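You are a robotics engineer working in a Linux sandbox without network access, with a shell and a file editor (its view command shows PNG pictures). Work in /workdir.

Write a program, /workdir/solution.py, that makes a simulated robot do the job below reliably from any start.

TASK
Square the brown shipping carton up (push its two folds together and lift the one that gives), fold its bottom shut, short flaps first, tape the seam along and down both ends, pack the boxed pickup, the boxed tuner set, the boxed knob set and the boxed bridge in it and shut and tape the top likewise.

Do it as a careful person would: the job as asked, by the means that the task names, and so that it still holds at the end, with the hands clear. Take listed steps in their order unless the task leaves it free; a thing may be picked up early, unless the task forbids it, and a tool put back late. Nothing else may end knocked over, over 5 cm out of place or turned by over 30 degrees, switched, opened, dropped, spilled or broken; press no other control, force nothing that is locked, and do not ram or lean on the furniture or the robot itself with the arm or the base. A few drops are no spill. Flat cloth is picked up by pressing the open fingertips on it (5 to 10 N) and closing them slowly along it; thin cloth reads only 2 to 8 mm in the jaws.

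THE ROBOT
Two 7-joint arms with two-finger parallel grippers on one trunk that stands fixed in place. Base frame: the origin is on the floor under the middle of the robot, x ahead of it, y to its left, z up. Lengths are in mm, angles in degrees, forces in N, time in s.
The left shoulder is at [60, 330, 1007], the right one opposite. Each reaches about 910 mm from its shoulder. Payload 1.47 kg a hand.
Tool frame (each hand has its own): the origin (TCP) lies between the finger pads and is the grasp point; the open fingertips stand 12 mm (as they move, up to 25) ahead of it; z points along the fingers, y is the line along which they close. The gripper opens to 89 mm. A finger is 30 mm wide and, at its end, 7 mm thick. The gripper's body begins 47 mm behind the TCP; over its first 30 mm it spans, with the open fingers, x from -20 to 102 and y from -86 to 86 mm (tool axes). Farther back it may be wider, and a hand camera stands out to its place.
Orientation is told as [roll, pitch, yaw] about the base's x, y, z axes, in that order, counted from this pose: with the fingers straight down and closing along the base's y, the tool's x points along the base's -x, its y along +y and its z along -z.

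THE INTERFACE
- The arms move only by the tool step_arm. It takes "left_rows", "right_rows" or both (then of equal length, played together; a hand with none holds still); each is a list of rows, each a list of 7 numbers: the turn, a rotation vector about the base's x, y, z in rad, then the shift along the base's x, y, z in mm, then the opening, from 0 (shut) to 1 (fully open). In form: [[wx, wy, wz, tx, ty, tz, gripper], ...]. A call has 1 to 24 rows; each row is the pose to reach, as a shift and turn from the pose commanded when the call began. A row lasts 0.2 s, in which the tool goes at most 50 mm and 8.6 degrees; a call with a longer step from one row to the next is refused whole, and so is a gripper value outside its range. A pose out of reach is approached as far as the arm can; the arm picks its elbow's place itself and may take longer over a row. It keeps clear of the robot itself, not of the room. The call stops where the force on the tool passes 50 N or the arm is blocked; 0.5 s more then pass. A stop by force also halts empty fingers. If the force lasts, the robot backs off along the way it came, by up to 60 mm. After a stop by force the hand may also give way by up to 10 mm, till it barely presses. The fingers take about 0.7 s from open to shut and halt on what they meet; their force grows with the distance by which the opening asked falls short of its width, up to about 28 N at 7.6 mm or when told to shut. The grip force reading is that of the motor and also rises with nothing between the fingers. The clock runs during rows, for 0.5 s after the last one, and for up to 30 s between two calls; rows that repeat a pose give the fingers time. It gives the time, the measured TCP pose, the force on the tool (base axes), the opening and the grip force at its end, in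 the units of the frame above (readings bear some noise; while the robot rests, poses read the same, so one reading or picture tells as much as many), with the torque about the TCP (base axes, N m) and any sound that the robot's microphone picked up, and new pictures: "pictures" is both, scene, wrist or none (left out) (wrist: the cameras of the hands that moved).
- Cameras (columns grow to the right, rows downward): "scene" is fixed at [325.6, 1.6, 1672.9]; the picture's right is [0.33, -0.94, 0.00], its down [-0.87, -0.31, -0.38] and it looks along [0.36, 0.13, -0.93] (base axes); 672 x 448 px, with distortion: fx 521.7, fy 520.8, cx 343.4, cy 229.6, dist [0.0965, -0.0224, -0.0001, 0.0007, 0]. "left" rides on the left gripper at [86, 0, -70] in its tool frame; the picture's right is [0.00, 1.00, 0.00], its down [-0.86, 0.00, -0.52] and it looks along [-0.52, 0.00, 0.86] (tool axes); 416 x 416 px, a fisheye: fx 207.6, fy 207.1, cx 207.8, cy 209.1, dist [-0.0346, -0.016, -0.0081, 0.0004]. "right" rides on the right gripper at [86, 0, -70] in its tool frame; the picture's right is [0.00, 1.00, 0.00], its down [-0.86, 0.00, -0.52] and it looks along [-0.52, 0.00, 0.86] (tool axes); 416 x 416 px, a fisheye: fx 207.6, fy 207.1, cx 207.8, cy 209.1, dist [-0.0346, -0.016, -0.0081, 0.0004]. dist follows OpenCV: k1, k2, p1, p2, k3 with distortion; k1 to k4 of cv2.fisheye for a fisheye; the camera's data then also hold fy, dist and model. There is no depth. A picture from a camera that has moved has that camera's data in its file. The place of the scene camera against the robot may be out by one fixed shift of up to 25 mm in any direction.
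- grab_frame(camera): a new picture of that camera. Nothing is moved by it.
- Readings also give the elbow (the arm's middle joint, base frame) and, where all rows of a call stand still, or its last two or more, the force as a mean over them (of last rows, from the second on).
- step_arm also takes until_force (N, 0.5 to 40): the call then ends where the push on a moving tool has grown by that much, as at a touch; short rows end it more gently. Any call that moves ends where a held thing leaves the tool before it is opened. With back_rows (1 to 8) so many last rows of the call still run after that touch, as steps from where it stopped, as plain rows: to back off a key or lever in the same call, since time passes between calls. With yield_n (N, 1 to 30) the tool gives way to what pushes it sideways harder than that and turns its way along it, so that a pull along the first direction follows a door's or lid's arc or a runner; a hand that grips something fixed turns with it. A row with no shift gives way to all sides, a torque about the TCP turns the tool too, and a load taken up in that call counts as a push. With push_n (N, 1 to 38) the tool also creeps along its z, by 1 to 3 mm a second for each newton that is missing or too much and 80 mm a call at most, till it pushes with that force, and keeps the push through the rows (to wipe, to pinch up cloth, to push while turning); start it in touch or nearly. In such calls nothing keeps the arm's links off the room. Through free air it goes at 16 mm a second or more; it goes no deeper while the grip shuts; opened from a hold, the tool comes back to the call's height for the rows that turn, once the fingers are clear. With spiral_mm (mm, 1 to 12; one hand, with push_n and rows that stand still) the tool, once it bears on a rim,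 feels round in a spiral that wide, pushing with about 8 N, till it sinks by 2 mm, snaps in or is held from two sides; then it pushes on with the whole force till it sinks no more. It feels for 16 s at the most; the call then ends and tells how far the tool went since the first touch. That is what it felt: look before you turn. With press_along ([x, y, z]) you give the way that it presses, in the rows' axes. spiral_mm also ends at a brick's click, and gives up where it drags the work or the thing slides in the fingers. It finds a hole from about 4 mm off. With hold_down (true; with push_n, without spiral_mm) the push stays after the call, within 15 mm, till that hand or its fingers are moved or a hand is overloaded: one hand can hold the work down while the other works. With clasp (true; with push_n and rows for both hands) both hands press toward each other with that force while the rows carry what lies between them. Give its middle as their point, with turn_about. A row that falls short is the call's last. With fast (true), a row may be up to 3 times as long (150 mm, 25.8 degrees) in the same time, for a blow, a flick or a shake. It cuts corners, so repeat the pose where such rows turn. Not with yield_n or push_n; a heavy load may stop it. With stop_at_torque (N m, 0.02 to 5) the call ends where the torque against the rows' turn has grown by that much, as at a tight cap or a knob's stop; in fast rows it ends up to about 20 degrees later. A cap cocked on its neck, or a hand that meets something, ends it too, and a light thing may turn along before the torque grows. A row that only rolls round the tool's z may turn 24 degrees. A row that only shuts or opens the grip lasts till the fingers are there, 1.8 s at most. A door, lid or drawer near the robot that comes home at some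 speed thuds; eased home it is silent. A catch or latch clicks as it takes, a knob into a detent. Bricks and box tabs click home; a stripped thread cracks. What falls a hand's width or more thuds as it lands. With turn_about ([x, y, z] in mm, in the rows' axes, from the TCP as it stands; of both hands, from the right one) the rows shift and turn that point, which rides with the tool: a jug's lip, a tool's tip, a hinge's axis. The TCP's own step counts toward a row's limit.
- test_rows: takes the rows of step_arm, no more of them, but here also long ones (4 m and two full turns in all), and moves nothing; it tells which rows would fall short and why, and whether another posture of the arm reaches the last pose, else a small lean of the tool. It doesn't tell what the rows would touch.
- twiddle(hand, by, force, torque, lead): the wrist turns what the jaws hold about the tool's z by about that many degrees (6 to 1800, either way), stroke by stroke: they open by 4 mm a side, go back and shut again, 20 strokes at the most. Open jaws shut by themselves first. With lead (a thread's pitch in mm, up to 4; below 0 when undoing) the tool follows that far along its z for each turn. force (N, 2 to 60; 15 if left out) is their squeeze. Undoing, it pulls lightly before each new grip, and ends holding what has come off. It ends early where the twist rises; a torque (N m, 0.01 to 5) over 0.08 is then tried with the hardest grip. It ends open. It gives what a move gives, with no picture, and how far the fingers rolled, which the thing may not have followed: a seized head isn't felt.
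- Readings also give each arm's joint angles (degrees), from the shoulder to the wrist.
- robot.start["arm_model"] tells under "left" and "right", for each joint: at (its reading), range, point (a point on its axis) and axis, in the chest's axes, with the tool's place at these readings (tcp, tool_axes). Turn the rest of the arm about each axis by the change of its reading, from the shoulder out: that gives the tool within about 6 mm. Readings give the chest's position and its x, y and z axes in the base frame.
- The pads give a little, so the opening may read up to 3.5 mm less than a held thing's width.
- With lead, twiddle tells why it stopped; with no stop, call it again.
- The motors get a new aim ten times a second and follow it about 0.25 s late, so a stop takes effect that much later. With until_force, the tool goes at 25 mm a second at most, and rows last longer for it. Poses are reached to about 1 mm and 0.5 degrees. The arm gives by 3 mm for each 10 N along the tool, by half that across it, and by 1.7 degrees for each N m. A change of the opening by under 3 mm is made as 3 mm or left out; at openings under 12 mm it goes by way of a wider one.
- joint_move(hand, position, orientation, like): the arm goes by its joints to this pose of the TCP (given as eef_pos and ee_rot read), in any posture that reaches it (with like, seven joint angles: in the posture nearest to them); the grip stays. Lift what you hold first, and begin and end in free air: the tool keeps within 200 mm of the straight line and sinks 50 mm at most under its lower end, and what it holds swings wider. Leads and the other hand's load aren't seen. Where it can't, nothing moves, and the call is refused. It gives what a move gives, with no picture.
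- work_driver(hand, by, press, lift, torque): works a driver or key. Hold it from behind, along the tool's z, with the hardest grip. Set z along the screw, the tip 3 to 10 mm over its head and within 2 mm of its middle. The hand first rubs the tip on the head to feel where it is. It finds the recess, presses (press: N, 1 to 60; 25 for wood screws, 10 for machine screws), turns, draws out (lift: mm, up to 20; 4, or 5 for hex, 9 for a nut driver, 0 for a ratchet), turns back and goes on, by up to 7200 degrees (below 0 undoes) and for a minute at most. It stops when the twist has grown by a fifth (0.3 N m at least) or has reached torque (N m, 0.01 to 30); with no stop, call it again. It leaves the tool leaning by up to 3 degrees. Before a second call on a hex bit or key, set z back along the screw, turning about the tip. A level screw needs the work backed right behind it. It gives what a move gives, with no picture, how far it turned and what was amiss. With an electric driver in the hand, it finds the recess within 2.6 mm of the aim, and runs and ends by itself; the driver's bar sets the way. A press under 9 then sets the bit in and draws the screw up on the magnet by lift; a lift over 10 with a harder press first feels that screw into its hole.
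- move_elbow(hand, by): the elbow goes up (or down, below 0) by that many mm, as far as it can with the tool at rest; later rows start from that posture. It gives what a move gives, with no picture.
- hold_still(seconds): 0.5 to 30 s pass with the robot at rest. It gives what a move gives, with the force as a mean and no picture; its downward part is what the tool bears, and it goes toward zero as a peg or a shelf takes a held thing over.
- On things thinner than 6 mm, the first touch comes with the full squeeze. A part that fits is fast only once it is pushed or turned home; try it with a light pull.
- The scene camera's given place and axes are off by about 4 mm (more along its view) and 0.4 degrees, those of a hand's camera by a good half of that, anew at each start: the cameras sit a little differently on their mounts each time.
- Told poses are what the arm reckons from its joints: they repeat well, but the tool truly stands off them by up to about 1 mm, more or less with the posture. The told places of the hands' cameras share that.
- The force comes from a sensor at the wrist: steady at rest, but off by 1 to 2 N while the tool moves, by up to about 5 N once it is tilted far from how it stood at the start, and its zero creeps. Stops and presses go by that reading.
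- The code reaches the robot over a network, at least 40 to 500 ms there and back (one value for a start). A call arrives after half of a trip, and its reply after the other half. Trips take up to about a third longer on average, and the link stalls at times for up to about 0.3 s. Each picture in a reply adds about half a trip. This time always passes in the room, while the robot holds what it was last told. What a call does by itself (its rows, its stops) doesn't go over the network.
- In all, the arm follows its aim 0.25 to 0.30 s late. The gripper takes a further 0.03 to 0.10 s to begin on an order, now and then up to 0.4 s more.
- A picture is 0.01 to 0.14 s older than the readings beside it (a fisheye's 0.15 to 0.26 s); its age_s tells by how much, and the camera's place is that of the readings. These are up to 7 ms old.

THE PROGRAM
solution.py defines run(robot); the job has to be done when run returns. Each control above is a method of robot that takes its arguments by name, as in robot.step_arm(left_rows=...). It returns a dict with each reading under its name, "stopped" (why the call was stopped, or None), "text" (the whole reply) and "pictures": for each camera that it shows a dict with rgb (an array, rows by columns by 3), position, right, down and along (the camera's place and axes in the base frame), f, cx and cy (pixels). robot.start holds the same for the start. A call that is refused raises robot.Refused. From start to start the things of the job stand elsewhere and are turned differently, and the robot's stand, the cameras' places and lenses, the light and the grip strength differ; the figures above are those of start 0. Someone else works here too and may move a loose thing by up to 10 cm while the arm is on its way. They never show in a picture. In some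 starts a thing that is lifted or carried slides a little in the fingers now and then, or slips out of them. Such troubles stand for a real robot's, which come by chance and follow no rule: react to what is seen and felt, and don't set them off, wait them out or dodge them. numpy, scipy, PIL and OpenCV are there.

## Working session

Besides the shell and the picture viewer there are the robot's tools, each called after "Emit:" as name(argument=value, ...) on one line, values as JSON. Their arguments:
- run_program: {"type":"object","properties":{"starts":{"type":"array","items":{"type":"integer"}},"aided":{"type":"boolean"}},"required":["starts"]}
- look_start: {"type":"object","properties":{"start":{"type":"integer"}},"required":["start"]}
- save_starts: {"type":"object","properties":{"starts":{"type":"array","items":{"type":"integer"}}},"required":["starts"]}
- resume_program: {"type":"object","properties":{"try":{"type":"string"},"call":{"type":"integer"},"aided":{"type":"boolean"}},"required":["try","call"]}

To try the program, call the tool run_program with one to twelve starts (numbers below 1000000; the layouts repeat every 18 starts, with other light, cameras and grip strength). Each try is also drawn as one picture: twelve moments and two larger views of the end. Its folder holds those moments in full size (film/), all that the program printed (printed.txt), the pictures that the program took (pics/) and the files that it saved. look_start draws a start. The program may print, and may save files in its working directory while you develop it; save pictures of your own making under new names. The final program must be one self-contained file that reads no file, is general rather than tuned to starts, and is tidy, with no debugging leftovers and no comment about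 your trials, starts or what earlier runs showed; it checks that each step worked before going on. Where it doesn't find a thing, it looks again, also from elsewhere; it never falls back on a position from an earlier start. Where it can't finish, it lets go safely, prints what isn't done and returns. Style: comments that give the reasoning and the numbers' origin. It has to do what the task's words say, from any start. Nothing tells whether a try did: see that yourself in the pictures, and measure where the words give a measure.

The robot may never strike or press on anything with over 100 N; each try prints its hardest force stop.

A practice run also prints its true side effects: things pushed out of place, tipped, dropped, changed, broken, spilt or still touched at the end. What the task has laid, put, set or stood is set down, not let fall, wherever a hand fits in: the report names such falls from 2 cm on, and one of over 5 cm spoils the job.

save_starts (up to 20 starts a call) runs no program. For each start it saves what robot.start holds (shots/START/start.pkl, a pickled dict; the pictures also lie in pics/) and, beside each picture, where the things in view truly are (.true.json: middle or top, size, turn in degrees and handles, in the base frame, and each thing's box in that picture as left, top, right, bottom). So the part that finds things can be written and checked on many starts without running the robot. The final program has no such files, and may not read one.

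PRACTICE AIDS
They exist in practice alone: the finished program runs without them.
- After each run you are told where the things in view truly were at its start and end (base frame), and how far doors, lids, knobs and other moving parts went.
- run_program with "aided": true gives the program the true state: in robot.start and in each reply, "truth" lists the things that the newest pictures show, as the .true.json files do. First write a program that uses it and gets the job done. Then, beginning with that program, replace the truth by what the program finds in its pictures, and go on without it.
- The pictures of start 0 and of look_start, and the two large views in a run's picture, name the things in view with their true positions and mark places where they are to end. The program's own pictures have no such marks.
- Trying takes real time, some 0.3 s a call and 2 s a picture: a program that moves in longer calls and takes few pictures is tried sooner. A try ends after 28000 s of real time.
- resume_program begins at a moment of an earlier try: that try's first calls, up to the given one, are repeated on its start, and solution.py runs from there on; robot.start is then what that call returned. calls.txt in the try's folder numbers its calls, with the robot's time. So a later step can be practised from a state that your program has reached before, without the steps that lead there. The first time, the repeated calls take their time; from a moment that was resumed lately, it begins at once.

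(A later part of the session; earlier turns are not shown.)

```bash
cd /workdir; cat src/p4_run.py
```

```text
# ------------------------------------------------------------------ the job

# Places (x, y of the left hand, lean ahead) from which the two cameras together see the whole bench,
# and the foot of each wall of a standing carton.
VIEWPOINTS = (520, 200, 0), (600, 150, 25), (560, 420, 25), (430, 300, 0), (320, 200, 0)


def viewpoint(x, y, lean, offset=0):
    return lambda side: Pose(np.array([x, y * side, 1060.0]) + offset, turn(Y, -lean) @ leaning(side * Y), 1.0)


def end_view(carton, end, hand):
    """A pose from which a camera sees the tape on an end wall."""
    out = HANDS[hand] * carton.u
    if end > 0:
        return within_reach(hand, Pose(carton.at(125, 0, LID + 60) + 70 * out, leaning(out + carton.e), 1.0))
    return Pose(carton.at(-195, 0, LID + 65), turn(carton.u, -25) @ leaning(out + 0.1 * carton.e), 1.0)


class Job:
    """The steps in their order. Each is checked by sight, and tried again if it has not worked."""

    def __init__(self, robot):
        self.arms = Arms(robot)
        self.eyes = Eyes(robot, self.arms)
        self.gun = Gun(self.arms, self.eyes)
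        self.bench, self.unseen = None, []
        self.surveys = 0                                # how many have been made
        self.flat = self.site = self.carton = None      # where the carton lies, where it is to stand, where it stands
        self.flaps, self.views = OPEN, []               # the last look at the standing carton
        self.levels = {1: FLOOR, -1: FLOOR}             # the top of the stack at each end
        self.grasp = self.seat = None                   # where the box in work was taken, and where it was left
        self.strips = 0                                 # strips laid on this seam without trouble
        self.retrying = False                           # whether the step in work has been tried before

    def steps(self):
        """(what, how, check) of each step."""
        def shutting(end):
            return [('fold the short %s flaps' % end, self.fold_short, partial(self.creased, ('far', 'near'), 36)),
                    ('fold the long %s flaps' % end, self.fold_long, partial(self.creased, ('left', 'right'), 28)),
                    ('tape the %s' % end, self.tape, self.taped),
                    ('put the gun back', self.restore_gun, self.gun_at_home)]

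        return [('square the carton up', self.square, self.stands), *shutting('bottom'),
                ('turn the carton over', self.turn_over, self.upright),
                *(('pack the ' + name, partial(self.pack, name), partial(self.packed, name)) for name in BOXES),
                *shutting('top')]

    def achieve(self, what, how, check):
        def attempt(action):
            try:
                return action()
            except Trouble as trouble:
                print('Trying to %s: %s.' % (what, trouble))
                self.let_go()
                self.survey()
                return False

        for tries in range(8):
            self.retrying = tries > 0
            attempt(how)
            if attempt(check):
                return
        raise Trouble('eight tries to %s failed' % what)

    def let_go(self):
        """Set down whatever is held, and take both hands up."""
        arms = self.arms
        for _ in range(3):
            try:
                if arms.clasping:
                    arms.clasping = False
                    lowest = min(hand_outline(pose)[:, 2].min() for pose in arms.aim.values())
                    arms.move(mm=5, until=5, **{h: shifted(pose, min(0, TABLE + 3 - lowest) * Z) for h, pose in arms.aim.items()})
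                    apart = 25 * unit((arms.aim['left'].p - arms.aim['right'].p) * (1, 1, 0))
                    arms.move(mm=6, **{h: shifted(arms.aim[h], side * apart) for h, side in HANDS.items()})
                if arms.holding['right'] == 'gun':
                    self.gun.put_back() if self.gun.seat else self.gun.release()
                for hand in HANDS:
                    if arms.holding[hand]:
                        return_box(arms, hand, self.grasp)
                # A hand draws back along its fingers, unless it bears on the carton and would drag that along.
                arms.move(mm=8, **{h: shifted(pose, 25 * (Z if arms.force(h)[2] > 6 else -pose.R[:, 2]))
                                   for h, pose in arms.aim.items() if pose.p[2] < 1000})
                self.rise()
                return
            except Trouble as trouble:
                print('Letting go: %s.' % trouble)

    # Looking

    def rise(self):
        height = (self.carton.c[2] if self.carton else ON_FLAPS) + LONG_RISE + LONG_FLAP + 40
        self.arms.move(**{h: over(h, pose, height) for h, pose in self.arms.aim.items() if pose.p[2] < height - 1})

    def travel(self, pose):
        """Both hands go up over the flaps, and on to `pose(side)`."""
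        def go():
            self.rise()
            arms.move(**{h: arms.swing(h, pose(side)) for h, side in HANDS.items()})

        arms = self.arms
        try:
            go()
            wound = [hand for hand in HANDS if arms.folded_over(hand)]
        except FellShort:       # a joint is at its limit
            wound = HANDS
        if wound:
            self.unwind(wound)
            go()
        for hand in HANDS:
            arms.reset_posture(hand)

    def unwind(self, hands):
        """Only a move by joints gets to a quite different posture. It swings wide, so it is made out at the side."""
        for hand in hands:
            pose, aside = self.arms.aim[hand], viewpoint(400, 450, 0, 90 * Z)(HANDS[hand])
            with contextlib.suppress(FellShort):
                self.arms.move(**{hand: [pose._replace(p=np.array([*aside.p[:2], z])) for z in (max(pose.p[2], TABLE + 130), aside.p[2])]})
            self.arms.joint_move(hand, aside)

    def wake(self):
        first = viewpoint(*VIEWPOINTS[0])
        for hand, side in HANDS.items():
            self.arms.joint_move(hand, first(side))
        self.arms.both(first)
        for hand in HANDS:
            self.eyes.calibrate(hand)
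        self.survey()
        while self.unseen and self.surveys < 4:
            self.survey()
        self.need(*self.unseen)
        self.gun.home = self.bench.gun

    def survey(self):
        """Find all that lies on the bench, from one viewpoint after another as long as something is missing."""
        views, standing = [], []
        if self.carton:     # it is masked, since packed boxes don't count, but only down to the table
            standing = [np.maximum(self.carton.corners(HALF_LONG, HALF_WIDE, LONG_RISE + LONG_FLAP), (-np.inf, -np.inf, TABLE))]
        self.unseen = ['gun', *(self.bench.boxes if self.bench else BOXES), *(() if self.carton else ['carton'])]
        # Glare and misreadings stay as long as the cameras do, so each survey looks from other places.
        offset = turn(Z, 110 * self.surveys) @ X * 45 * bool(self.surveys)
        self.surveys += 1
        for point in VIEWPOINTS:
            self.travel(viewpoint(*point, offset))
            views += self.eyes.views(standing)
            self.bench = self.bench or find_bench(views)
            if self.bench:
                # Glare in one view spoils its blend with the others, so the newest two are also tried alone.
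                # A doubtful match counts only once all the views are in.
                for some, least in ((views[-2:], 0.65), (views, 0.6 if point is VIEWPOINTS[-1] else 0.65)):
                    self.unseen = [name for name in self.unseen if not self.spot(name, some, self.bench.area, least)]
                self.unseen += self.bench.mistaken(self.unseen)
            if not self.unseen:
                break

    def spot(self, name, views, area, least=0.65):
        """Look for a thing in an area, and note and tell where it is seen. `least` is the score asked of a box."""
        bench = self.bench
        if name == 'carton':
            seen = find_flat(views, area, self.flat)
            self.flat = seen or self.flat
        elif name == 'gun':
            seen = find_gun(views, area, bench.gun)
            bench.gun = seen or bench.gun
        else:
            # The dark floor beyond the table's edges would pass for the black box.
            area = np.maximum(area[0], np.add(bench.area[0], 25)), area[1]
            seen = find_box(views, area, name, bench.gun, bench.boxes[name], bool(self.grasp), least)
            bench.boxes[name] = seen or bench.boxes[name]
        return seen

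    def need(self, *names):
        missing = [name for name in names if name in self.unseen]
        if missing:
            raise Unseen('not to be seen: ' + ', '.join(missing))

    def approach(self, name, last, radius, **stops):
        """Go down to a thing, looking at each stop, since someone may move it. Tells just where it is."""
        for poses in zip(*stops.values()):
            self.arms.move(**dict(zip(stops, poses)))
            # From close up the hand's shade dulls the edges, but a match counts only at the thing's last place.
            seen = self.spot(name, [self.eyes.view(hand) for hand in stops], around(last, radius), 0.5)
            if not seen or seen.off(last) > 12:
                raise Trouble('the %s is no longer where it was' % name)
        return seen

    def look(self, *states):
        """Look at the standing carton from both sides, or else from above; its flaps may be in these states."""
        last = self.carton
        for pose in (lambda side: Pose(last.at(0, 100 * side, 215), leaning(side * last.u, 25), 1.0),
                     viewpoint(*VIEWPOINTS[0])):
            self.travel(pose)
            if self.see(self.eyes.views(), *states):
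                return
        raise Unseen('the carton is not to be seen as it should stand')

    def see(self, views, *states):
        found = find_carton(views, self.carton, states)
        if found:
            (self.carton, self.flaps), self.views = found, views
        return bool(found)

    def bends(self, names):
        return [flap_angle(self.views, self.carton, self.flaps, name) for name in names]

    # The carton

    def square(self):
        arms = self.arms
        if self.carton:     # only the check was cut short
            return
        for _ in range(5):
            self.need('carton')
            self.site = None
            mirror = 1 if self.flat.e[0] > 0 else -1
            flat = Place(*self.flat.c, wrap(self.flat.yaw, 180))
            site = self.bench.taping_place(ON_FLAPS)
            goal = self.bench.squaring_place(flat, mirror, site)
            stop = on_top if goal.off(flat) > 1 else beside_fold
            seen = self.approach('carton', self.flat, 300, **{h: [on_top(flat, side, 85)] for h, side in HANDS.items()})
            flat = Place(*seen.c, wrap(seen.yaw, 180))
            arms.both(lambda side: [stop(flat, side, 85), stop(flat, side, 22)])
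            if stop is beside_fold:
                self.site = site
                square_up(arms, flat, mirror, site)
                return
            slide_flat(arms, flat, goal)
            self.survey()
        raise Trouble('it does not slide to where the fingers have room')

    def stands(self):
        if not self.site:
            return False
        self.carton = self.site
        try:
            self.look(OPEN)
        except Unseen:
            self.carton = None
            raise
        return True

    def fold_short(self):
        if self.carton.c[2] < ON_FLAPS - 1:
            self.site = self.bench.taping_place(UPRIGHT, self.carton)
            self.shift(self.site)
        self.look(OPEN, HALF_FOLDED)
        # Over a stack, a flap can go past flat only until its edge comes down on the box.
        deepest = {end: min(125, 94 + math.degrees(math.asin(min(1, (CEILING - level) / SHORT_FLAP))))
                   for end, level in self.levels.items()}
        fold_short_flaps(self.arms, self.carton, deepest)

    def fold_long(self):
        self.strips = 0
        fold_long_flaps(self.arms, self.carton, self.bends(('left', 'right')) if self.retrying else (0, 0))

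    def creased(self, names, least):
        self.look(OPEN, HALF_FOLDED, FOLDED)
        return min(self.bends(names)) > least

    def turn_over(self):
        self.look(SHUT)
        turn_over(self.arms, self.carton, self.site)
        self.carton = self.site.raised(UPRIGHT)

    def upright(self):
        if self.carton.c[2] > UPRIGHT + 1:
            return False
        self.look(OPEN)
        return True

    def shift(self, goal):
        if goal is not self.carton:
            self.look(self.flaps)
            slide_carton(self.arms, self.carton, goal)
            self.carton = goal
            self.look(self.flaps)

    # The tape

    def ready_gun(self):
        """A gun that has fallen is first laid as the hand needs it."""
        for _ in range(3):
            self.need('gun')
            if self.bench.gun_is_ready(self.carton):
                return
            arms, way = self.arms, self.bench.way_to_gun(self.carton)
            if not way:
                break
            grasp, goal = way
            self.rise()
            self.park('left')
            arms.move(right=arms.swing('right', over('right', grasp, max(CARRY_HEIGHT, arms.aim['right'].p[2]))))
            arms.reset_posture('right')
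            arms.move(mm=25, right=[shifted(grasp, -k * grasp.R[:, 2]) for k in (90, 50)])
            self.gun.relay(grasp, self.bench.gun, goal)
            self.survey()
        raise Trouble('the gun lies where the hand cannot take it')

    def fetch_gun(self):
        arms, place = self.arms, self.bench.gun
        above = Pose(place.at(30, 0, 150), leaning(place.e), 0.55)
        arms.move(right=[Pose(above.p + 100 * Z, leaning(place.e - place.u), 0.55), above])
        arms.reset_posture('right')
        place = self.approach('gun', place, 240, right=[above, shifted(gun_grasp(place), 65 * Z)])
        arms.move(right=shifted(gun_grasp(place), 50 * Z))
        self.gun.take(place)

    def return_gun(self):
        self.gun.put_back()
        if not self.spot('gun', [self.eyes.view('right')], around(self.gun.home, 240)):
            raise Trouble('the gun is not where it was laid')

    def gun_at_home(self):
        gun, home = self.bench.gun, self.gun.home
        return 'gun' not in self.unseen and max(norm(gun.at(*corner) - home.at(*corner)) for corner in ((-100, 0), (100, 80))) < 30

    def restore_gun(self):
        if not self.gun_at_home():
            self.ready_gun()
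            self.fetch_gun()
            self.return_gun()

    def tape(self):
        self.ready_gun()
        self.look(FOLDED, SHUT)
        if self.carton.off(self.site) > 20:     # folding alone moves it by under 10 mm
            self.shift(self.site)
        hold_shut(self.arms, self.carton)
        if not self.see(self.eyes.views(), SHUT):
            raise Trouble('the flaps are not shut under the hand')
        self.fetch_gun()
        self.gun.tape(self.carton)
        self.strips += 1
        self.return_gun()

    def taped(self):
        self.look(FOLDED, SHUT)
        carton = self.carton
        if self.flaps is not SHUT or not tape_shows(self.views, carton.at(-100, 0, LID), carton.at(100, 0, LID), carton.u):
            return False
        hands = min((dict(zip((1, -1), order)) for order in itertools.permutations(HANDS)),
                    key=lambda hands: sum(strain(hand, end_view(carton, end, hand)) for end, hand in hands.items()))
        self.arms.move(**{hand: self.arms.swing(hand, end_view(carton, end, hand)) for end, hand in hands.items()})
        ends = [tape_shows([self.eyes.view(hand)], *(carton.at(end * HALF_LONG, 0, LID - down) for down in (6, 38)), carton.u)
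                for end, hand in hands.items()]
        # In the walls' shade the tape can be too faint to see. Two strips laid by feel will do then.
        return all(ends) or self.strips > 1

    # The boxes

    def park(self, hand):
        pose = parking_pose(self.carton, hand)
        if norm(pose.p - self.arms.aim[hand].p) > 30:
            self.arms.move(**{hand: self.arms.swing(hand, pose)})

    def fetch(self, name):
        """Grasp a box and lift it, after making room for the hand if need be. Tells which hand has it."""
        arms, bench = self.arms, self.bench
        for _ in range(10):
            self.need(name)
            box, way = bench.boxes[name], bench.way_to(name, self.carton)
            if not way:
                goal = bench.packing_place(name, self.carton)
                if not goal:
                    break
                self.shift(goal)
                continue
            hand, pose, pulled = way
            self.park(OTHER[hand])
            arms.lift_elbows()
            arms.move(**{hand: arms.swing(hand, over(hand, pose))})
            seen = self.approach(name, box, 130, **{hand: [over(hand, pose, TABLE + 150), shifted(pose, 33 * Z)]})
            if seen.size[1] != box.size[1]:     # from afar it seemed to lie on another face
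                self.rise()
                continue
            pose = moved_with(pose, box, seen)
            arms.move(**{hand: shifted(pose, 28 * Z)})
            if not pulled:
                self.grasp = pose
                grasp_box(arms, hand, seen, pose)
                return hand
            slide_box(arms, hand, pose, pulled)
            if not self.spot(name, [self.eyes.view(hand)], around(seen, 290)):
                self.survey()
        raise Trouble('no hand gets at it')

    def stow(self, hand, box):
        """Set a held box on its own stack or, if something is in the way there, wherever the flaps will shut over it."""
        arms, own = self.arms, BOXES[box.name][1]
        for end, lenient in ((own, False), (own, True), (-own, True)):
            level = self.levels[end]
            arms.move(**{hand: arms.swing(hand, over(hand, stack_pose(self.carton, box.size, end, level, 14)))})
            held = arms.pose(hand)
            load = held.p + np.array(list(itertools.product((-HAND_BACK, 45), (-28, 28), (8, 50)))) @ held.R.T
            if not self.see(self.eyes.views([load]), OPEN):
                raise Unseen('the carton is not to be seen')
            level = set_box(arms, hand, box, self.carton, end, level, CEILING - 4 - level - box.size[2] if lenient else 14)
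            if level:
                return end, level
        raise Trouble('something in the carton is in its way')

    def pack(self, name):
        hand = self.fetch(name)
        try:
            self.seat = (hand, *self.stow(hand, self.bench.boxes[name]))
        except Dropped as drop:
            self.survey()
            if name in self.unseen and self.carton.gap(drop.where[None], HALF_LONG, HALF_WIDE) < 30:
                self.seat = hand, BOXES[name][1], self.levels[BOXES[name][1]]
            raise

    def packed(self, name):
        """The box shows where it was set, or it was last over the carton and is nowhere on the bench."""
        if not self.seat:
            return False
        (hand, end, level), box, self.seat = self.seat, self.bench.boxes[name], None
        views = self.eyes.views()
        self.see(views, OPEN)
        pose = stack_pose(self.carton, box.size, end, level, 2)
        x, y, _ = pose.p + (box.size[0] / 2 - HAND_BACK) * pose.R[:, 0]
        guesses = (box.at_place(Place(x, y, level + box.size[2] / 2, bearing(pose.R[:, 0]) + half)) for half in (0, 180))
        if best_of((fit_box([views[hand == 'right']], guess, 15, 15) for guess in guesses), 0.62):
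            self.levels[end] = level + box.size[2]
        else:
            self.survey()
            if name not in self.unseen:
                return False
            print('The %s is not to be made out in the carton, but it was last over it and is nowhere else.' % name)
        self.grasp = None
        del self.bench.boxes[name]
        return True


def run(robot):
    job = Job(robot)
    to_do = job.steps()
    try:
        job.wake()
        while to_do:
            job.achieve(*to_do[0])
            del to_do[0]
    except Trouble as trouble:
        print('Stopped: %s. Not done: %s.' % (trouble, '; '.join(step[0] for step in to_do)))
    job.let_go()
```

```bash
cd /workdir; cat src/p0_head.py
```

```text
"""Set up a shipping carton, tape its bottom, pack four boxes and tape its top.

Lengths are in mm, angles in degrees and forces in N, all in the base frame.
A carton's own axes are e (along the seam, away from the robot) and u (across
it, to the left). Sizes of the carton, the gun, the boxes and the hand were
measured on the things themselves; where they stand is always taken from
pictures.
"""
import contextlib
import itertools
import math
import re
from collections import namedtuple
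from functools import partial

import cv2
import numpy as np
from scipy import ndimage
from scipy.spatial.transform import Rotation

X, Y, Z = np.eye(3)
HANDS = {'left': 1, 'right': -1}        # the side of the robot that each is on
OTHER = {'left': 'right', 'right': 'left'}
TABLE = 740.0

# The carton. Flaps hinge on the middle of the 3.5 mm board.
BOARD = 3.5
HALF_LONG, HALF_WIDE, HALF_HIGH = 108.75, 78.25, 50.5   # outside of the walls
LONG_HINGE, LONG_RISE, LONG_FLAP = 76.5, 51.0, 75.0
SHORT_HINGE, SHORT_RISE, SHORT_FLAP = 107.0, 47.0, 77.0
LID = LONG_RISE + BOARD / 2             # middle of the walls to a shut end
ON_FLAPS = TABLE + LONG_RISE + LONG_FLAP    # height of that middle, bottom up
UPRIGHT = TABLE + LID                       # and standing on the taped bottom
FLOOR = TABLE + 7.5                         # two layers of flaps
FLAT_DEEP, FLAT_WIDE = 126.0, 180.0         # half sizes when it lies flat

# The boxes in the order of packing: size, and the end of the carton they go to.
# Two stacks of equal height (64 mm) leave the most room under the short flaps.
BOXES = {'pickup': ((90, 52, 36), -1), 'tuner set': ((100, 50, 34), 1),
         'knob set': ((75, 45, 30), 1), 'bridge': ((88, 48, 28), -1)}

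# The gun, in the axes of the hand that holds it (x to its tip, y to the
# roller's side, z across it), from the grip just behind the roll.
GUN_HALF = 29.0
ROLLER, ROLLER_RADIUS = np.array([183.5, 33.5, 0.0]), 12.0
ROLL, ROLL_RADIUS = np.array([79.5, -26.5, 0.0]), 55.0
HUB = ROLL - 25.5 * Z                   # the middle of the roll's face that the camera sees
HANDLE_END, HANDLE_HALF = -112.0, 12.0


class Trouble(Exception):
    """A step didn't work; the message says what was seen or felt."""


class FellShort(Trouble):
    """An arm didn't reach its pose, though nothing was in its way."""


class Unseen(Trouble):
    """The pictures don't show a thing."""


class Dropped(Trouble):
    """A held thing left the fingers."""

    def __init__(self, message, where):
        super().__init__(message)
        self.where = where


# ------------------------------------------------------------------ geometry

def sin(degrees):
    return math.sin(math.radians(degrees))


def cos(degrees):
    return math.cos(math.radians(degrees))


def wrap(degrees, period=360):
    return (degrees + period / 2) % period - period / 2


def bearing(v):
    return math.degrees(math.atan2(v[1], v[0]))


def norm(v):
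    return float(np.linalg.norm(v))


def unit(v):
    return np.asarray(v, float) / norm(v)


def turn(axis, degrees):
    return Rotation.from_rotvec(unit(axis) * math.radians(degrees)).as_matrix()


def rotation_vector(R):
    return Rotation.from_matrix(R).as_rotvec()


def axes(z, x):
    """The orientation with this z axis and its x as near to `x` as can be."""
    z = unit(z)
    x = unit(x - z * (x @ z))
    return np.column_stack([x, np.cross(z, x), z])


class Place:
    """Where a thing stands on the table: its middle and its turn about z."""

    def __init__(self, x, y, z, yaw):
        self.c, self.yaw = np.array([x, y, z], float), float(yaw)
        self.e = np.array([cos(yaw), sin(yaw), 0.0])
        self.u = np.cross(Z, self.e)
        self.R = np.column_stack([self.e, self.u, Z])

    def __repr__(self):
        return '(%.0f, %.0f) turned %.0f' % (*self.c[:2], self.yaw)

    def at(self, e=0.0, u=0.0, z=0.0):
        return self.c + self.R @ (e, u, z)

    def raised(self, z):
        return Place(*self.c[:2], z, self.yaw)

    def towards(self, other, share):
        return Place(*(self.c + share * (other.c - self.c)), self.yaw + share * (other.yaw - self.yaw))

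    def off(self, other):
        """About how far its corners lie from those at the other place."""
        return norm((self.c - other.c)[:2]) + abs(wrap(self.yaw - other.yaw, 180))

    def corners(self, *half):
        return self.c + np.array(list(itertools.product(*((-h, h) for h in half)))) @ self.R.T

    def gap(self, points, *half):
        """Least distance of the points from a block here (below 0: inside)."""
        over = np.abs((points - self.c) @ self.R)[:, :len(half)] - half
        outside = np.linalg.norm(np.maximum(over, 0), axis=1)
        return float((outside + np.minimum(over.max(axis=1), 0)).min())


class Box(Place):
    """One of the boxes as it rests: its size along e, u and z, and whether its printed top is up."""

    def __init__(self, name, size, printed, place):
        super().__init__(*place.c, place.yaw)
        self.name, self.size, self.printed = name, np.array(size, float), printed

    def at_place(self, place):
        return Box(self.name, self.size, self.printed, place)


# ------------------------------------------------------------------ the hand

Pose = namedtuple('Pose', 'p R grip', defaults=[None])     # grip None: as it is
JAWS = 89.0
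PAD = 15.0      # half the width of a finger


def tip_length(grip):
    """The fingertips swing forward as the jaws close."""
    return float(np.interp(grip, [0, 0.35, 0.7, 1], [25, 24.5, 21.5, 12]))


def leaning(camera_side, lean=0.0, up=Z):
    """Fingers against `up`, the wrist leaning over to the camera's side."""
    side = unit(camera_side)
    return axes(-cos(lean) * up - sin(lean) * side, side)


def tips(point, R, grip, edge=0.0):
    """The fingers' ends at `point`; `edge` picks a place across their width."""
    return Pose(point - R @ (edge, 0, tip_length(grip)), R, grip)


def touching(point, normal, R, grip):
    """The foremost edge of the fingers on the plane through `point`."""
    ahead = PAD * abs(normal @ R[:, 0]) + (JAWS / 2 * grip + 7) * abs(normal @ R[:, 1])
    return tips(point + ahead * normal, R, grip)


def shifted(pose, by, grip=None):
    return Pose(pose.p + by, pose.R, pose.grip if grip is None else grip)


def moved_with(pose, old, new):
    """A pose planned for a thing at `old`, for the same thing at `new`."""
    R = turn(Z, wrap(new.yaw - old.yaw, 180))
    return Pose(new.c + R @ (pose.p - old.c), R @ pose.R, pose.grip)


def hand_outline(pose):
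    """Points on the outside of the hand and the wrist."""
    w = pose.grip * JAWS
    rings = [(15, w / 2 + 7, tip_length(pose.grip)), (15, w / 2 + 13, -15), (8, 52 + 0.42 * w, -50),
             (30, 54, -50), (34, 54, -105), (37, 54, -160), (42, 42, -205), (48, 48, -250)]
    points = [(i * x, j * y, z) for x, y, z in rings for i in (-1, 0, 1) for j in (-1, 0, 1)]
    camera = itertools.product((75, 110), (-13, 13), (-63, -97))
    plug = itertools.product((-58,), (-15, 15), (-80, -118))
    return pose.p + np.array([*points, *camera, *plug]) @ pose.R.T


def from_shoulder(hand, point):
    return point - (60, 330 * HANDS[hand], 1007)


def stretch(hand, pose):
    """Distance from the shoulder to the wrist; the straight arm makes 649.

    The wrist lies 247 behind the TCP and 76 to the side, which the arm turns
    to the shoulder (both from the arm's model).
    """
    z = pose.R[:, 2]
    v = from_shoulder(hand, pose.p - 247 * z)
    return math.hypot(v @ z, norm(np.cross(v, z)) - 76)


def within_reach(hand, pose):
    """The pose, drawn towards the shoulder as far as the reach needs."""
    home = -unit(from_shoulder(hand, pose.p) * (1, 1, 0))
    while stretch(hand, pose) > 632:
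        pose = shifted(pose, 5 * home)
    return pose


def posture(hand, pose):
    """The joint angles that give a pose with the elbow straight up.

    From the arm's model: upper arm and forearm are 297.7 and 351.2 long and
    cranked by 10.2 and 12.7 degrees. The side to which the wrist's offset points
    depends on the forearm's direction, so a few rounds are needed.
    """
    side, x, z = HANDS[hand], pose.R[:, 0], pose.R[:, 2]
    flange = from_shoulder(hand, pose.p - 247 * z)
    forearm = unit(flange) - 0.7 * Z
    for _ in range(4):
        offset = unit(forearm - z * (forearm @ z))
        wrist = flange - 76 * offset
        reach, out = min(max(norm(wrist), 60), 648), unit(wrist * (1, 1, 0))
        at_shoulder, at_wrist = (math.degrees(math.acos((a * a + reach ** 2 - b * b) / (2 * a * reach)))
                                 for a, b in ((297.7, 351.2), (351.2, 297.7)))
        shoulder = bearing((wrist[2], wrist @ out)) - at_shoulder - 10.2
        elbow = at_shoulder + at_wrist + 22.9
        forearm = sin(shoulder + elbow) * out + cos(shoulder + elbow) * Z
    across = np.array([-out[1], out[0], 0])
    under = cos(shoulder + elbow) * out - sin(shoulder + elbow) * Z
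    return [-side * bearing(out), shoulder, 0, elbow, -side * bearing((z @ under, z @ across)),
            math.degrees(math.acos(np.clip(forearm @ z, -1, 1))), side * bearing((x @ offset, pose.R[:, 1] @ offset))]


def strain(hand, pose):
    """Degrees by which a pose comes near the joints' limits or the wrist's singularity."""
    _, shoulder, _, elbow, roll, bend, spin = posture(hand, pose)
    return sum(max(0, over) for over in (-50 - shoulder, elbow - 168, abs(roll) - 155, 16 - bend, abs(spin) - 160,
                                         (stretch(hand, pose) - 610) / 2))


def twist(hand, pose):
    """The camera's side seen from the shoulder: the last joint's angle (limit 175)."""
    return wrap(bearing(pose.R[:, 0]) - bearing(from_shoulder(hand, pose.p)))


class Arms:
    """Turns lists of poses into rows, and keeps track of what was commanded."""

    def __init__(self, robot):
        self.robot, self.now = robot, robot.start
        self.heard = ''
        self.holding = dict.fromkeys(HANDS)     # the name of what each hand holds,
        self.shut_to = dict.fromkeys(HANDS)     # and the width that it read
        self.clasping = False
        self.sent = {h: self.pose(h) for h in HANDS}
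        self.aim = dict(self.sent)      # differs from `sent` only after a stop

    def pose(self, hand):
        turned = Rotation.from_euler('xyz', self.now[hand + '_ee_rot'], degrees=True).as_matrix()
        return Pose(np.array(self.now[hand + '_eef_pos'], float), turned @ np.diag([-1.0, 1.0, -1.0]),
                    min(1.0, self.width(hand) / JAWS))

    def force(self, hand):
        return np.array(self.now[hand + '_ft_force'], float)

    def width(self, hand):
        return self.now[hand + '_grip_width']

    def _call(self, control, **args):
        try:
            self.now = control(**args)
        except self.robot.Refused as refusal:
            raise Trouble('refused: %s' % refusal) from refusal

    def _rows(self, ways, mm, degrees):
        """Even steps along the ways; both hands reach each of their poses together."""
        last = {h: self.sent[h] for h in ways}
        rows = []
        for i in range(max(map(len, ways.values()))):
            goal = {h: way[min(i, len(way) - 1)] for h, way in ways.items()}
            # No move opens a hand that holds something.
            goal = {h: Pose(g.p, g.R, last[h].grip if g.grip is None or self.holding[h] else g.grip) for h, g in goal.items()}
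            spin = {h: rotation_vector(goal[h].R @ last[h].R.T) for h in ways}
            count = max(1, *(math.ceil(max(norm(goal[h].p - last[h].p) / mm,
                                           math.degrees(norm(spin[h])) / degrees)) for h in ways))
            for share in np.arange(1, count + 1) / count:
                rows.append({h: Pose(last[h].p + share * (goal[h].p - last[h].p),
                                     Rotation.from_rotvec(share * spin[h]).as_matrix() @ last[h].R,
                                     goal[h].grip) for h in ways})
            last = goal
        return rows

    def _send(self, rows, until):
        args = {h + '_rows': [[*map(float, rotation_vector(row[h].R @ self.sent[h].R.T)),
                               *map(float, row[h].p - self.sent[h].p), float(row[h].grip)]
                              for row in rows] for h in rows[0]}
        if until:
            args['until_force'] = until
        before = {h: self.pose(h) for h in HANDS}
        self._call(self.robot.step_arm, **args)
        self.heard += ' '.join(re.findall(r'heard:.*', self.now['text']))
        stopped = self.now['stopped']
        row = re.search(r'row (\d+)', stopped or '')
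        done = min(int(row.group(1)), len(rows)) if row else len(rows)
        for h, pose in rows[done - 1].items():
            self.sent[h] = self.aim[h] = pose
        if stopped:
            # A stop sets the command of both hands to where they then were.
            for h in HANDS:
                there = self.pose(h) if h in rows[0] else before[h]
                self.sent[h] = Pose(there.p, there.R, self.sent[h].grip)
                if h in rows[0]:
                    self.aim[h] = self.sent[h]
        return stopped, done

    def move(self, mm=40, degrees=8, until=None, **ways):
        """Move the named hands through their poses, `mm` and `degrees` a row.

        With `until`, a push of that many N ends the move; tells if it did.
        """
        ways = {h: [way] if isinstance(way, Pose) else way for h, way in ways.items()}
        self.heard = ''
        # A hand that only lets go may stay where the thing held it, until it is next moved.
        moving = [h for h, way in ways.items() if any(norm(pose.p - self.sent[h].p) > 0.1 for pose in way)]
        rows = self._rows(ways, mm, degrees) if ways else []
        while rows:
            stopped, done = self._send(rows[:24], until)
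            self._check_held(stopped or '')
            if stopped:
                self._restore([h for h in HANDS if h not in ways])
                if until and 'as was asked' in stopped:
                    return True
                if 'left the tool' not in stopped:
                    raise Trouble(stopped)
                # That stop also comes when an empty hand just ends a push.
                rows = self._rows({h: [row[h] for row in rows[done - 1:]] for h in ways}, max(mm, 10), degrees)
            else:
                self._check_reached(moving)
                rows = rows[done:]
        return False

    def _restore(self, hands):
        """Give a hand that was bearing on something its push back after a stop."""
        for h in hands:
            if norm(self.aim[h].p - self.sent[h].p) > 1.5:
                self._send(self._rows({h: [self.aim[h]]}, 10, 4), None)

    def _check_held(self, stopped):
        for h, thing in self.holding.items():
            if thing and ('left the tool' in stopped and h + ' hand' in stopped or self.width(h) < self.shut_to[h] - 2.5):
                self.holding[h] = None
                raise Dropped('the %s left the %s hand' % (thing, h), self.pose(h).p)

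    def _check_reached(self, hands):
        def short():        # an arm gives by 0.6 mm for each N at the most
            return [h for h in hands if norm(self.pose(h).p - self.sent[h].p) > 5 + 0.9 * norm(self.force(h))]

        if short():         # it may only be late
            self._send([{h: self.sent[h] for h in hands}], None)
        for h in short():
            self.sent[h] = self.aim[h] = self.pose(h)._replace(grip=self.sent[h].grip)
            raise FellShort('the %s hand fell short of its pose' % h)

    def both(self, way, **options):
        """Move both hands alike; `way` gives the poses for side 1 (left) or -1."""
        return self.move(**{h: way(side) for h, side in HANDS.items()}, **options)

    def grip(self, hand, grip):
        self.move(**{hand: shifted(self.aim[hand], 0, grip)})
        self.shut_to[hand] = self.width(hand)

    def swing(self, hand, goal):
        """The way to `goal` within reach, turning the wrist round the side that its joint allows."""
        start, way = self.aim[hand], []
        turned = twist(hand, goal) - twist(hand, start)
        count = math.ceil(max(abs(turned) / 31, norm(goal.p - start.p) / 155))
        for share in np.arange(1, count) / max(count, 1):
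            p = start.p + share * (goal.p - start.p)
            heading = twist(hand, start) + share * turned + bearing(from_shoulder(hand, p))
            z = start.R[:, 2] + share * (goal.R[:, 2] - start.R[:, 2])
            way.append(within_reach(hand, Pose(p, axes(z, turn(Z, heading) @ X), goal.grip)))
        return way + [goal]

    def lift_elbows(self):
        """Rows let an elbow drift outwards, which brings a leaning hand in line with its forearm. The tool stays at rest."""
        for hand in HANDS:
            if abs(self.now[hand + '_joint angles'][2]) > 15:
                self._call(self.robot.move_elbow, hand=hand, by=200)

    def folded_over(self, hand):
        """Whether the wrist has passed through its straight posture and bends the wrong way."""
        return self.now[hand + '_joint angles'][5] < 0

    def reset_posture(self, hand):
        """Undo the drift of all joints. The tool strays meanwhile, so it has to be in free air."""
        pose = self.aim[hand]
        if np.abs(np.subtract(self.now[hand + '_joint angles'], posture(hand, pose))).max() > 25:
            self.joint_move(hand, pose)

    def joint_move(self, hand, pose):
        angles = Rotation.from_matrix(pose.R @ np.diag([-1.0, 1.0, -1.0])).as_euler('xyz', degrees=True)
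        self._call(self.robot.joint_move, hand=hand, position=pose.p.tolist(), orientation=angles.tolist(),
                   like=[float(a) for a in posture(hand, pose)])
        self.sent[hand] = self.aim[hand] = self.pose(hand)._replace(grip=self.sent[hand].grip)
```

```bash
cd /workdir; cat src/p2_plan.py
```

```text
# ------------------------------------------------------------------ planning

def block_outline(place, long, wide):
    """Points round a block's footprint."""
    steps = np.linspace(-0.5, 0.5, 7)
    return np.array([place.at(a * long, b * wide) for a in steps for b in steps if 0.5 in (abs(a), abs(b))])


def gun_outline(gun):
    """Points round the gun as it lies: handle, roll and head (u is the roll's side)."""
    handle = [(e, u) for e in np.linspace(HANDLE_END, 20, 8) for u in (-HANDLE_HALF, HANDLE_HALF)]
    roll = [(ROLL[0] + ROLL_RADIUS * cos(a), -ROLL[1] + ROLL_RADIUS * sin(a)) for a in range(0, 360, 20)]
    head = [(140, 15), (175, 0), (195, -33), (183, -46), (140, -25)]
    return np.array([gun.at(e, u) for e, u in handle + roll + head])


def packing_pose(carton):
    """The most that packing asks of an arm: a box above the flaps at the far end."""
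    return entry_pose(stack_pose(carton, *BOXES['tuner set'], FLOOR, 14), FLOOR)


def parking_pose(carton, hand):
    """Where a hand waits while the other packs, with the carton in view."""
    return Pose(carton.at(-60, 230 * HANDS[hand], 230), leaning(HANDS[hand] * carton.u, 20), 1.0)


def reaches(hand, pose, carton, most):
    """Whether a hand gets to a pose with its arm stretched to `most`, and a hand's width clear of the parked one."""
    return stretch(hand, pose) < most and norm((pose.p - parking_pose(carton, OTHER[hand]).p)[:2]) > 172


def cheapest(places, quick, slow):
    """The place with the least sum of two costs; the slow one is only worked out where it can matter."""
    best, least = None, math.inf
    for cost, place in sorted(((quick(place), place) for place in places), key=lambda pair: pair[0]):
        if cost >= least:
            break
        cost += slow(place)
        if cost < least:
            best, least = place, cost
    return best


class Bench:
    """What stands on the table, as last seen."""

    def __init__(self, mat, leaflet):
        # The table ends 25 mm before the mat and 20 to its right; to its left lie loose guitar parts.
        self.front, self.left = mat.c[0] - MAT_DEEP, mat.c[1] + MAT_WIDE
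        self.area = (self.front - 25, mat.c[1] - MAT_WIDE - 20), (max(leaflet.c[0], mat.c[0] + MAT_DEEP) + 30, self.left + 170)
        self.leaflet = leaflet
        self.gun, self.boxes = None, dict.fromkeys(BOXES)       # the boxes that are still to be packed

    def before_leaflet(self, points):
        """The room between points and the leaflet. It leans back, and is 424 wide with nothing to its right."""
        to_foot = self.leaflet.c - points
        return np.min(np.maximum(to_foot @ (self.leaflet.e - 0.2 * Z), to_foot @ self.leaflet.u - 240))

    def box_outlines(self, but=None):
        return [block_outline(box, *box.size[:2]) for name, box in self.boxes.items() if name != but]

    def mistaken(self, unseen):
        """The boxes that were seen in one and the same place; the narrowest is 45 wide."""
        seen = [box for name, box in self.boxes.items() if name not in unseen]
        return [box.name for box in seen if sum(norm(box.c - other.c) < 35 for other in seen) > 1]

    def squaring_place(self, flat, mirror, goal):
        """The nearest place where the fingers have room at both folds."""
        outlines = [gun_outline(self.gun), *self.box_outlines()]

        def crowding(place):
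            corners = block_outline(place, 2 * HALF_HIGH, 2 * FLAT_WIDE + 80)
            total = 0.02 * place.off(flat) + 4 * (place.off(flat) > 1)
            total += max(0, 3 - flat.towards(place, 0.5).gap(outlines[0], FLAT_DEEP, FLAT_WIDE))
            for outline in outlines:
                # A finger stands 8 mm off its fold and is 30 wide; the pair spans 90.
                room = min(place.gap(outline, FLAT_DEEP, FLAT_WIDE), place.gap(outline, 45, FLAT_WIDE + 40))
                total += float(np.interp(room, [-200, 3, 6, 20], [410, 6, 2, 0]))
            total += max(0, self.front + 20 - corners[:, 0].min())      # flaps may overhang, walls not
            total += 0.3 * max(0, corners[:, 1].max() - self.left - 100)
            return total + 0.5 * max(0, abs(place.yaw + 5) - 15)

        def awkwardness(place):
            total = sum(strain(hand, beside_fold(place, side, 120)) for hand, side in HANDS.items())
            total += self.tightness(tips(place.at(0, -65 * mirror, 20), leaning(-mirror * place.u, 32), 0.7, -PAD))
            return 0.3 * (total + pitches(*(lying_place(place, mirror), goal)[::mirror])[0])

        return cheapest((Place(flat.c[0] + dx, flat.c[1] + dy, TABLE, flat.yaw + turned)
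                         for dx in range(-120, 41, 10) for dy in range(-90, 91, 10)
                         for turned in (0, -20, -10, -5, 5, 10, 20)), crowding, awkwardness)

    def standing_places(self, z):
        places = (Place(x, y, z, yaw) for x in range(360, 601, 10) for y in range(-160, 201, 10)
                  for yaw in (-18, -12, -6, 0))
        return [place for place in places if place.c[0] > self.front + 90 and place.c[1] < self.left]

    def taping_place(self, z, now=None):
        """Where the gun reaches both ends of the carton; it stays where it is `now` if that will do."""
        gun, boxes = gun_outline(self.gun), self.box_outlines()

        def crowding(place):
            total = max(0, 95 - place.gap(gun, HALF_LONG, HALF_WIDE))
            for box in boxes:
                gap = place.gap(box, HALF_LONG, HALF_WIDE)
                total += max(0, 30 - gap) + 0.05 * max(0, 75 - gap)
            total += max(0, self.front + HALF_LONG - place.c[0]) + max(0, 255 - self.before_leaflet(place.raised(TABLE).c))
            total += max(0, place.c[1] + 60 - self.left) - 4 * (place is now)
            return total + 0.01 * abs(place.c[1] - 30) + 0.01 * abs(place.c[0] - 500) + 0.1 * abs(place.yaw + 6)

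        def awkwardness(place):
            rollers = ((HALF_LONG + 25, LID + 12, FAR_PITCH), (-HALF_LONG - 12, LID + 12, NEAR_PITCH),
                       (-HALF_LONG - 12, LID - 50, NEAR_PITCH), (-HALF_LONG - 32, LID + 50, 55))
            total = sum(strain('right', gun_pose(place.at(e, 0, up), place.e, pitch)) for e, up, pitch in rollers) / 2
            total += strain('left', holding_pose(place, 50))
            if self.boxes:
                cost, back, _ = pitches(place, place)
                total += cost + self.tightness(*map(clasp(place.raised(UPRIGHT + 20), back, HALF_WIDE + 25), (1, -1)))
                total += sum(strain(hand, packing_pose(place)) for hand in HANDS)
            return 0.3 * total

        return cheapest(self.standing_places(z) + ([now] if now else []), crowding, awkwardness)

    def packing_place(self, name, carton):
        """Where to slide the carton so that a box can be fetched, or None."""
        gun, boxes = gun_outline(self.gun), np.vstack(self.box_outlines())
        box = self.boxes[name].c[None]

        def cost(place):
            return 0.2 * place.off(carton) - min(230, place.gap(box, HALF_LONG, HALF_WIDE))

        free = (place for place in sorted(self.standing_places(UPRIGHT), key=cost)
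                if place.gap(gun, HALF_LONG, HALF_WIDE) > 50
                and min(carton.towards(place, k / 5).gap(boxes, HALF_LONG, HALF_WIDE) for k in range(1, 6)) > 8)
        return next((place for place in itertools.islice(free, 0, 200, 20) if self.way_to(name, place)), None)

    def way_to(self, name, carton):
        """(hand, pose, None) to grasp a box, (hand, pose, last pose) to slide it first, or None.

        Leaning jaws reach farther, but hold a box by its edges only. So it is rather slid to
        where they can be upright. Only if no such `neat` way is free may the jaws lean, and
        may a box be slid so that it nudges another.
        """
        for neat in (True, False):
            grasp = self.pick(self.boxes[name], carton, neat)
            way = (*grasp[1:], None) if grasp and grasp[0] > 4 else self.pull(name, carton, neat)
            if way:
                return way
        return None

    def hand_room(self, pose, carton=None, but=None):
        """How far the hand stays from all but the box, or the gun's handle, that it goes for."""
        points = hand_outline(pose)
        gaps = [Place(*self.gun.at(ROLL[0], -ROLL[1]), self.gun.yaw).gap(points, 52, 55, GUN_HALF),
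                self.before_leaflet(points)]
        gaps += [box.gap(points, *box.size / 2) for name, box in self.boxes.items() if name != but]
        if but != 'gun':
            gaps.append(Place(*self.gun.at(42, -14), self.gun.yaw).gap(points, 154, 31, GUN_HALF))
        if carton:
            gaps.append(carton.gap(points, HALF_LONG + 3, HALF_WIDE + 3, LONG_RISE + LONG_FLAP))
        return min(gaps)

    def gun_is_ready(self, carton):
        """Whether the gun lies so that the right hand can roll it up for work."""
        gun = self.gun
        return (abs(wrap(gun.yaw)) < 30 and (carton.c - gun.c) @ carton.u > HALF_WIDE + 100
                and norm(from_shoulder('right', gun.c)[:2]) < 615)

    def way_to_gun(self, carton):
        """(grasp, goal) to bring a gun that isn't ready to the table's right edge, or None."""
        gun, ways = self.gun, []
        # With its camera away from the tip, the hand can't turn it all the way at one go.
        for (camera, yaw), lean in itertools.product(((1, 5), (-1, 40)), (0, 18, -18, 35, -35)):
            pose = Pose(gun.c + 3 * Z, leaning(camera * gun.e, lean), 0.6)
            room = min(self.hand_room(pose, carton, 'gun'), hand_outline(pose)[9:, 2].min() - TABLE)
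            if room > 2 and stretch('right', pose) < 630 and abs(twist('right', pose)) < 150:
                goal = Place(np.clip(self.front + 150, 430, 480), self.area[0][1] + 95, gun.c[2], yaw)
                ways.append(((pose, goal), 10 * camera - abs(lean)))
        return best_of(ways, -math.inf) if (gun.c - carton.c) @ carton.u < 0 else None

    def tightness(self, *poses):
        """A cost for poses of a hand that have less than 15 mm of room."""
        return sum(2 * max(0, 15 - self.hand_room(pose)) for pose in poses)

    def pick(self, box, carton, neat):
        """(room, hand, pose) of the best grasp across the box, or None."""
        long, wide, high = box.size
        best = None
        # Over 12 degrees, the higher finger would miss the box's side.
        for hand, side, lean in itertools.product(HANDS, (1, -1), (0,) if neat else (0, 6, 12)):
            home = -unit(from_shoulder(hand, box.c) * (1, 1, 0))
            R = turn(np.cross(Z, home), lean) @ leaning(side * box.e)
            pose = tips(box.at(side * (HAND_BACK - long / 2), 0, high / 2 - GRIP_DEPTH), R, wide / JAWS)
            pose = Pose(pose.p, R, (wide + 20) / JAWS)
            if reaches(hand, pose, carton, 634) and abs(twist(hand, pose)) < 165 and stretch(hand, packing_pose(carton)) < 638:
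                room = self.hand_room(pose, carton, box.name)
                merit = min(room, 20) - 0.3 * lean - 0.005 * stretch(hand, pose)
                if best is None or merit > best[0]:
                    best = merit, room, hand, pose
        return best and best[1:]

    def slides(self, name, carton, neat):
        """(cost, shift) of the twelve best ways to slide a box towards where it can be grasped.

        It goes 90 mm at a time, since a hand that leans for reach soon comes in line with its forearm.
        """
        box, found = self.boxes[name], []
        others = np.vstack([gun_outline(self.gun), block_outline(carton, 2 * HALF_LONG, 2 * HALF_WIDE),
                            *self.box_outlines(but=name)])
        for far, way in itertools.product(range(30, 271, 30), range(0, 360, 20)):
            along = turn(Z, way) @ X
            goal = Place(*(box.c + far * along), box.yaw)
            tight = min(box.towards(goal, k / 6).gap(others, *box.size[:2] / 2) for k in range(1, 7))
            inside = self.front + 50 < goal.c[0] and goal.c[1] < max(box.c[1], self.left + 40)
            grasp = inside and (tight > 6 or not neat) and self.pick(box.at_place(goal), carton, neat)
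            if grasp and grasp[0] > 6:
                # A box lags behind the fingers by up to 8 mm, so the grasp should have reach to spare.
                cost = 0.1 * far - min(grasp[0], 20) + 2 * max(0, 6 - tight) + max(0, stretch(*grasp[1:]) - 624)
                found.append((cost, min(far, 90) * along))
        return sorted(found, key=lambda slide: slide[0])[:12]

    def pull(self, name, carton, neat):
        """(hand, first pose, last pose) to slide a box by its top's middle or its near end, or None."""
        box, ways = self.boxes[name], []
        long, _, high = box.size
        slides = self.slides(name, carton, neat)
        for hand, lean, heading, off in itertools.product(HANDS, range(0, 56, 5), range(-135, 136, 45), (0, long / 2 - 22)):
            home = -unit(from_shoulder(hand, box.c) * (1, 1, 0))
            R = turn(np.cross(Z, home), lean) @ leaning(turn(Z, heading) @ -home)
            first = touching(box.at(math.copysign(off, home @ box.e), 0, high / 2), Z, R, 0.0)
            # Leaning far with the camera on top, the shut fingers would hide the box on the way down.
            if reaches(hand, first, carton, 638) and (lean < 40 or heading):
                ways += [(cost + 0.2 * lean + 0.02 * abs(heading) + 0.5 * off, hand, first, shifted(first, shift))
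                         for cost, shift in slides]

        def awkwardness(way):
            _, hand, first, last = way
            poses = first, shifted(first, (last.p - first.p) / 2), last
            room = min(self.hand_room(pose, carton, name) for pose in poses)
            reach = max(stretch(hand, pose) for pose in poses)
            if room < 5 or reach > 638:
                return math.inf
            # With the hand nearly in line with its forearm the arm strays from its way, and beyond that the wrist folds over.
            rolls, bends = np.abs([posture(hand, pose)[4:6] for pose in poses]).T
            return math.inf if rolls.max() > 100 else max(0, 25 - room) + 2 * max(0, 24 - bends.min()) + 0.2 * max(0, reach - 612)

        best = cheapest(ways, lambda way: way[0], awkwardness)
        return best and best[1:]


def find_bench(views):
    mat = find_mat(views)
    # Without the leaflet in sight, nothing is planned far beyond the mat.
    return mat and Bench(mat, find_leaflet(views, mat) or Place(*mat.at(MAT_DEEP + 50), 0))
```

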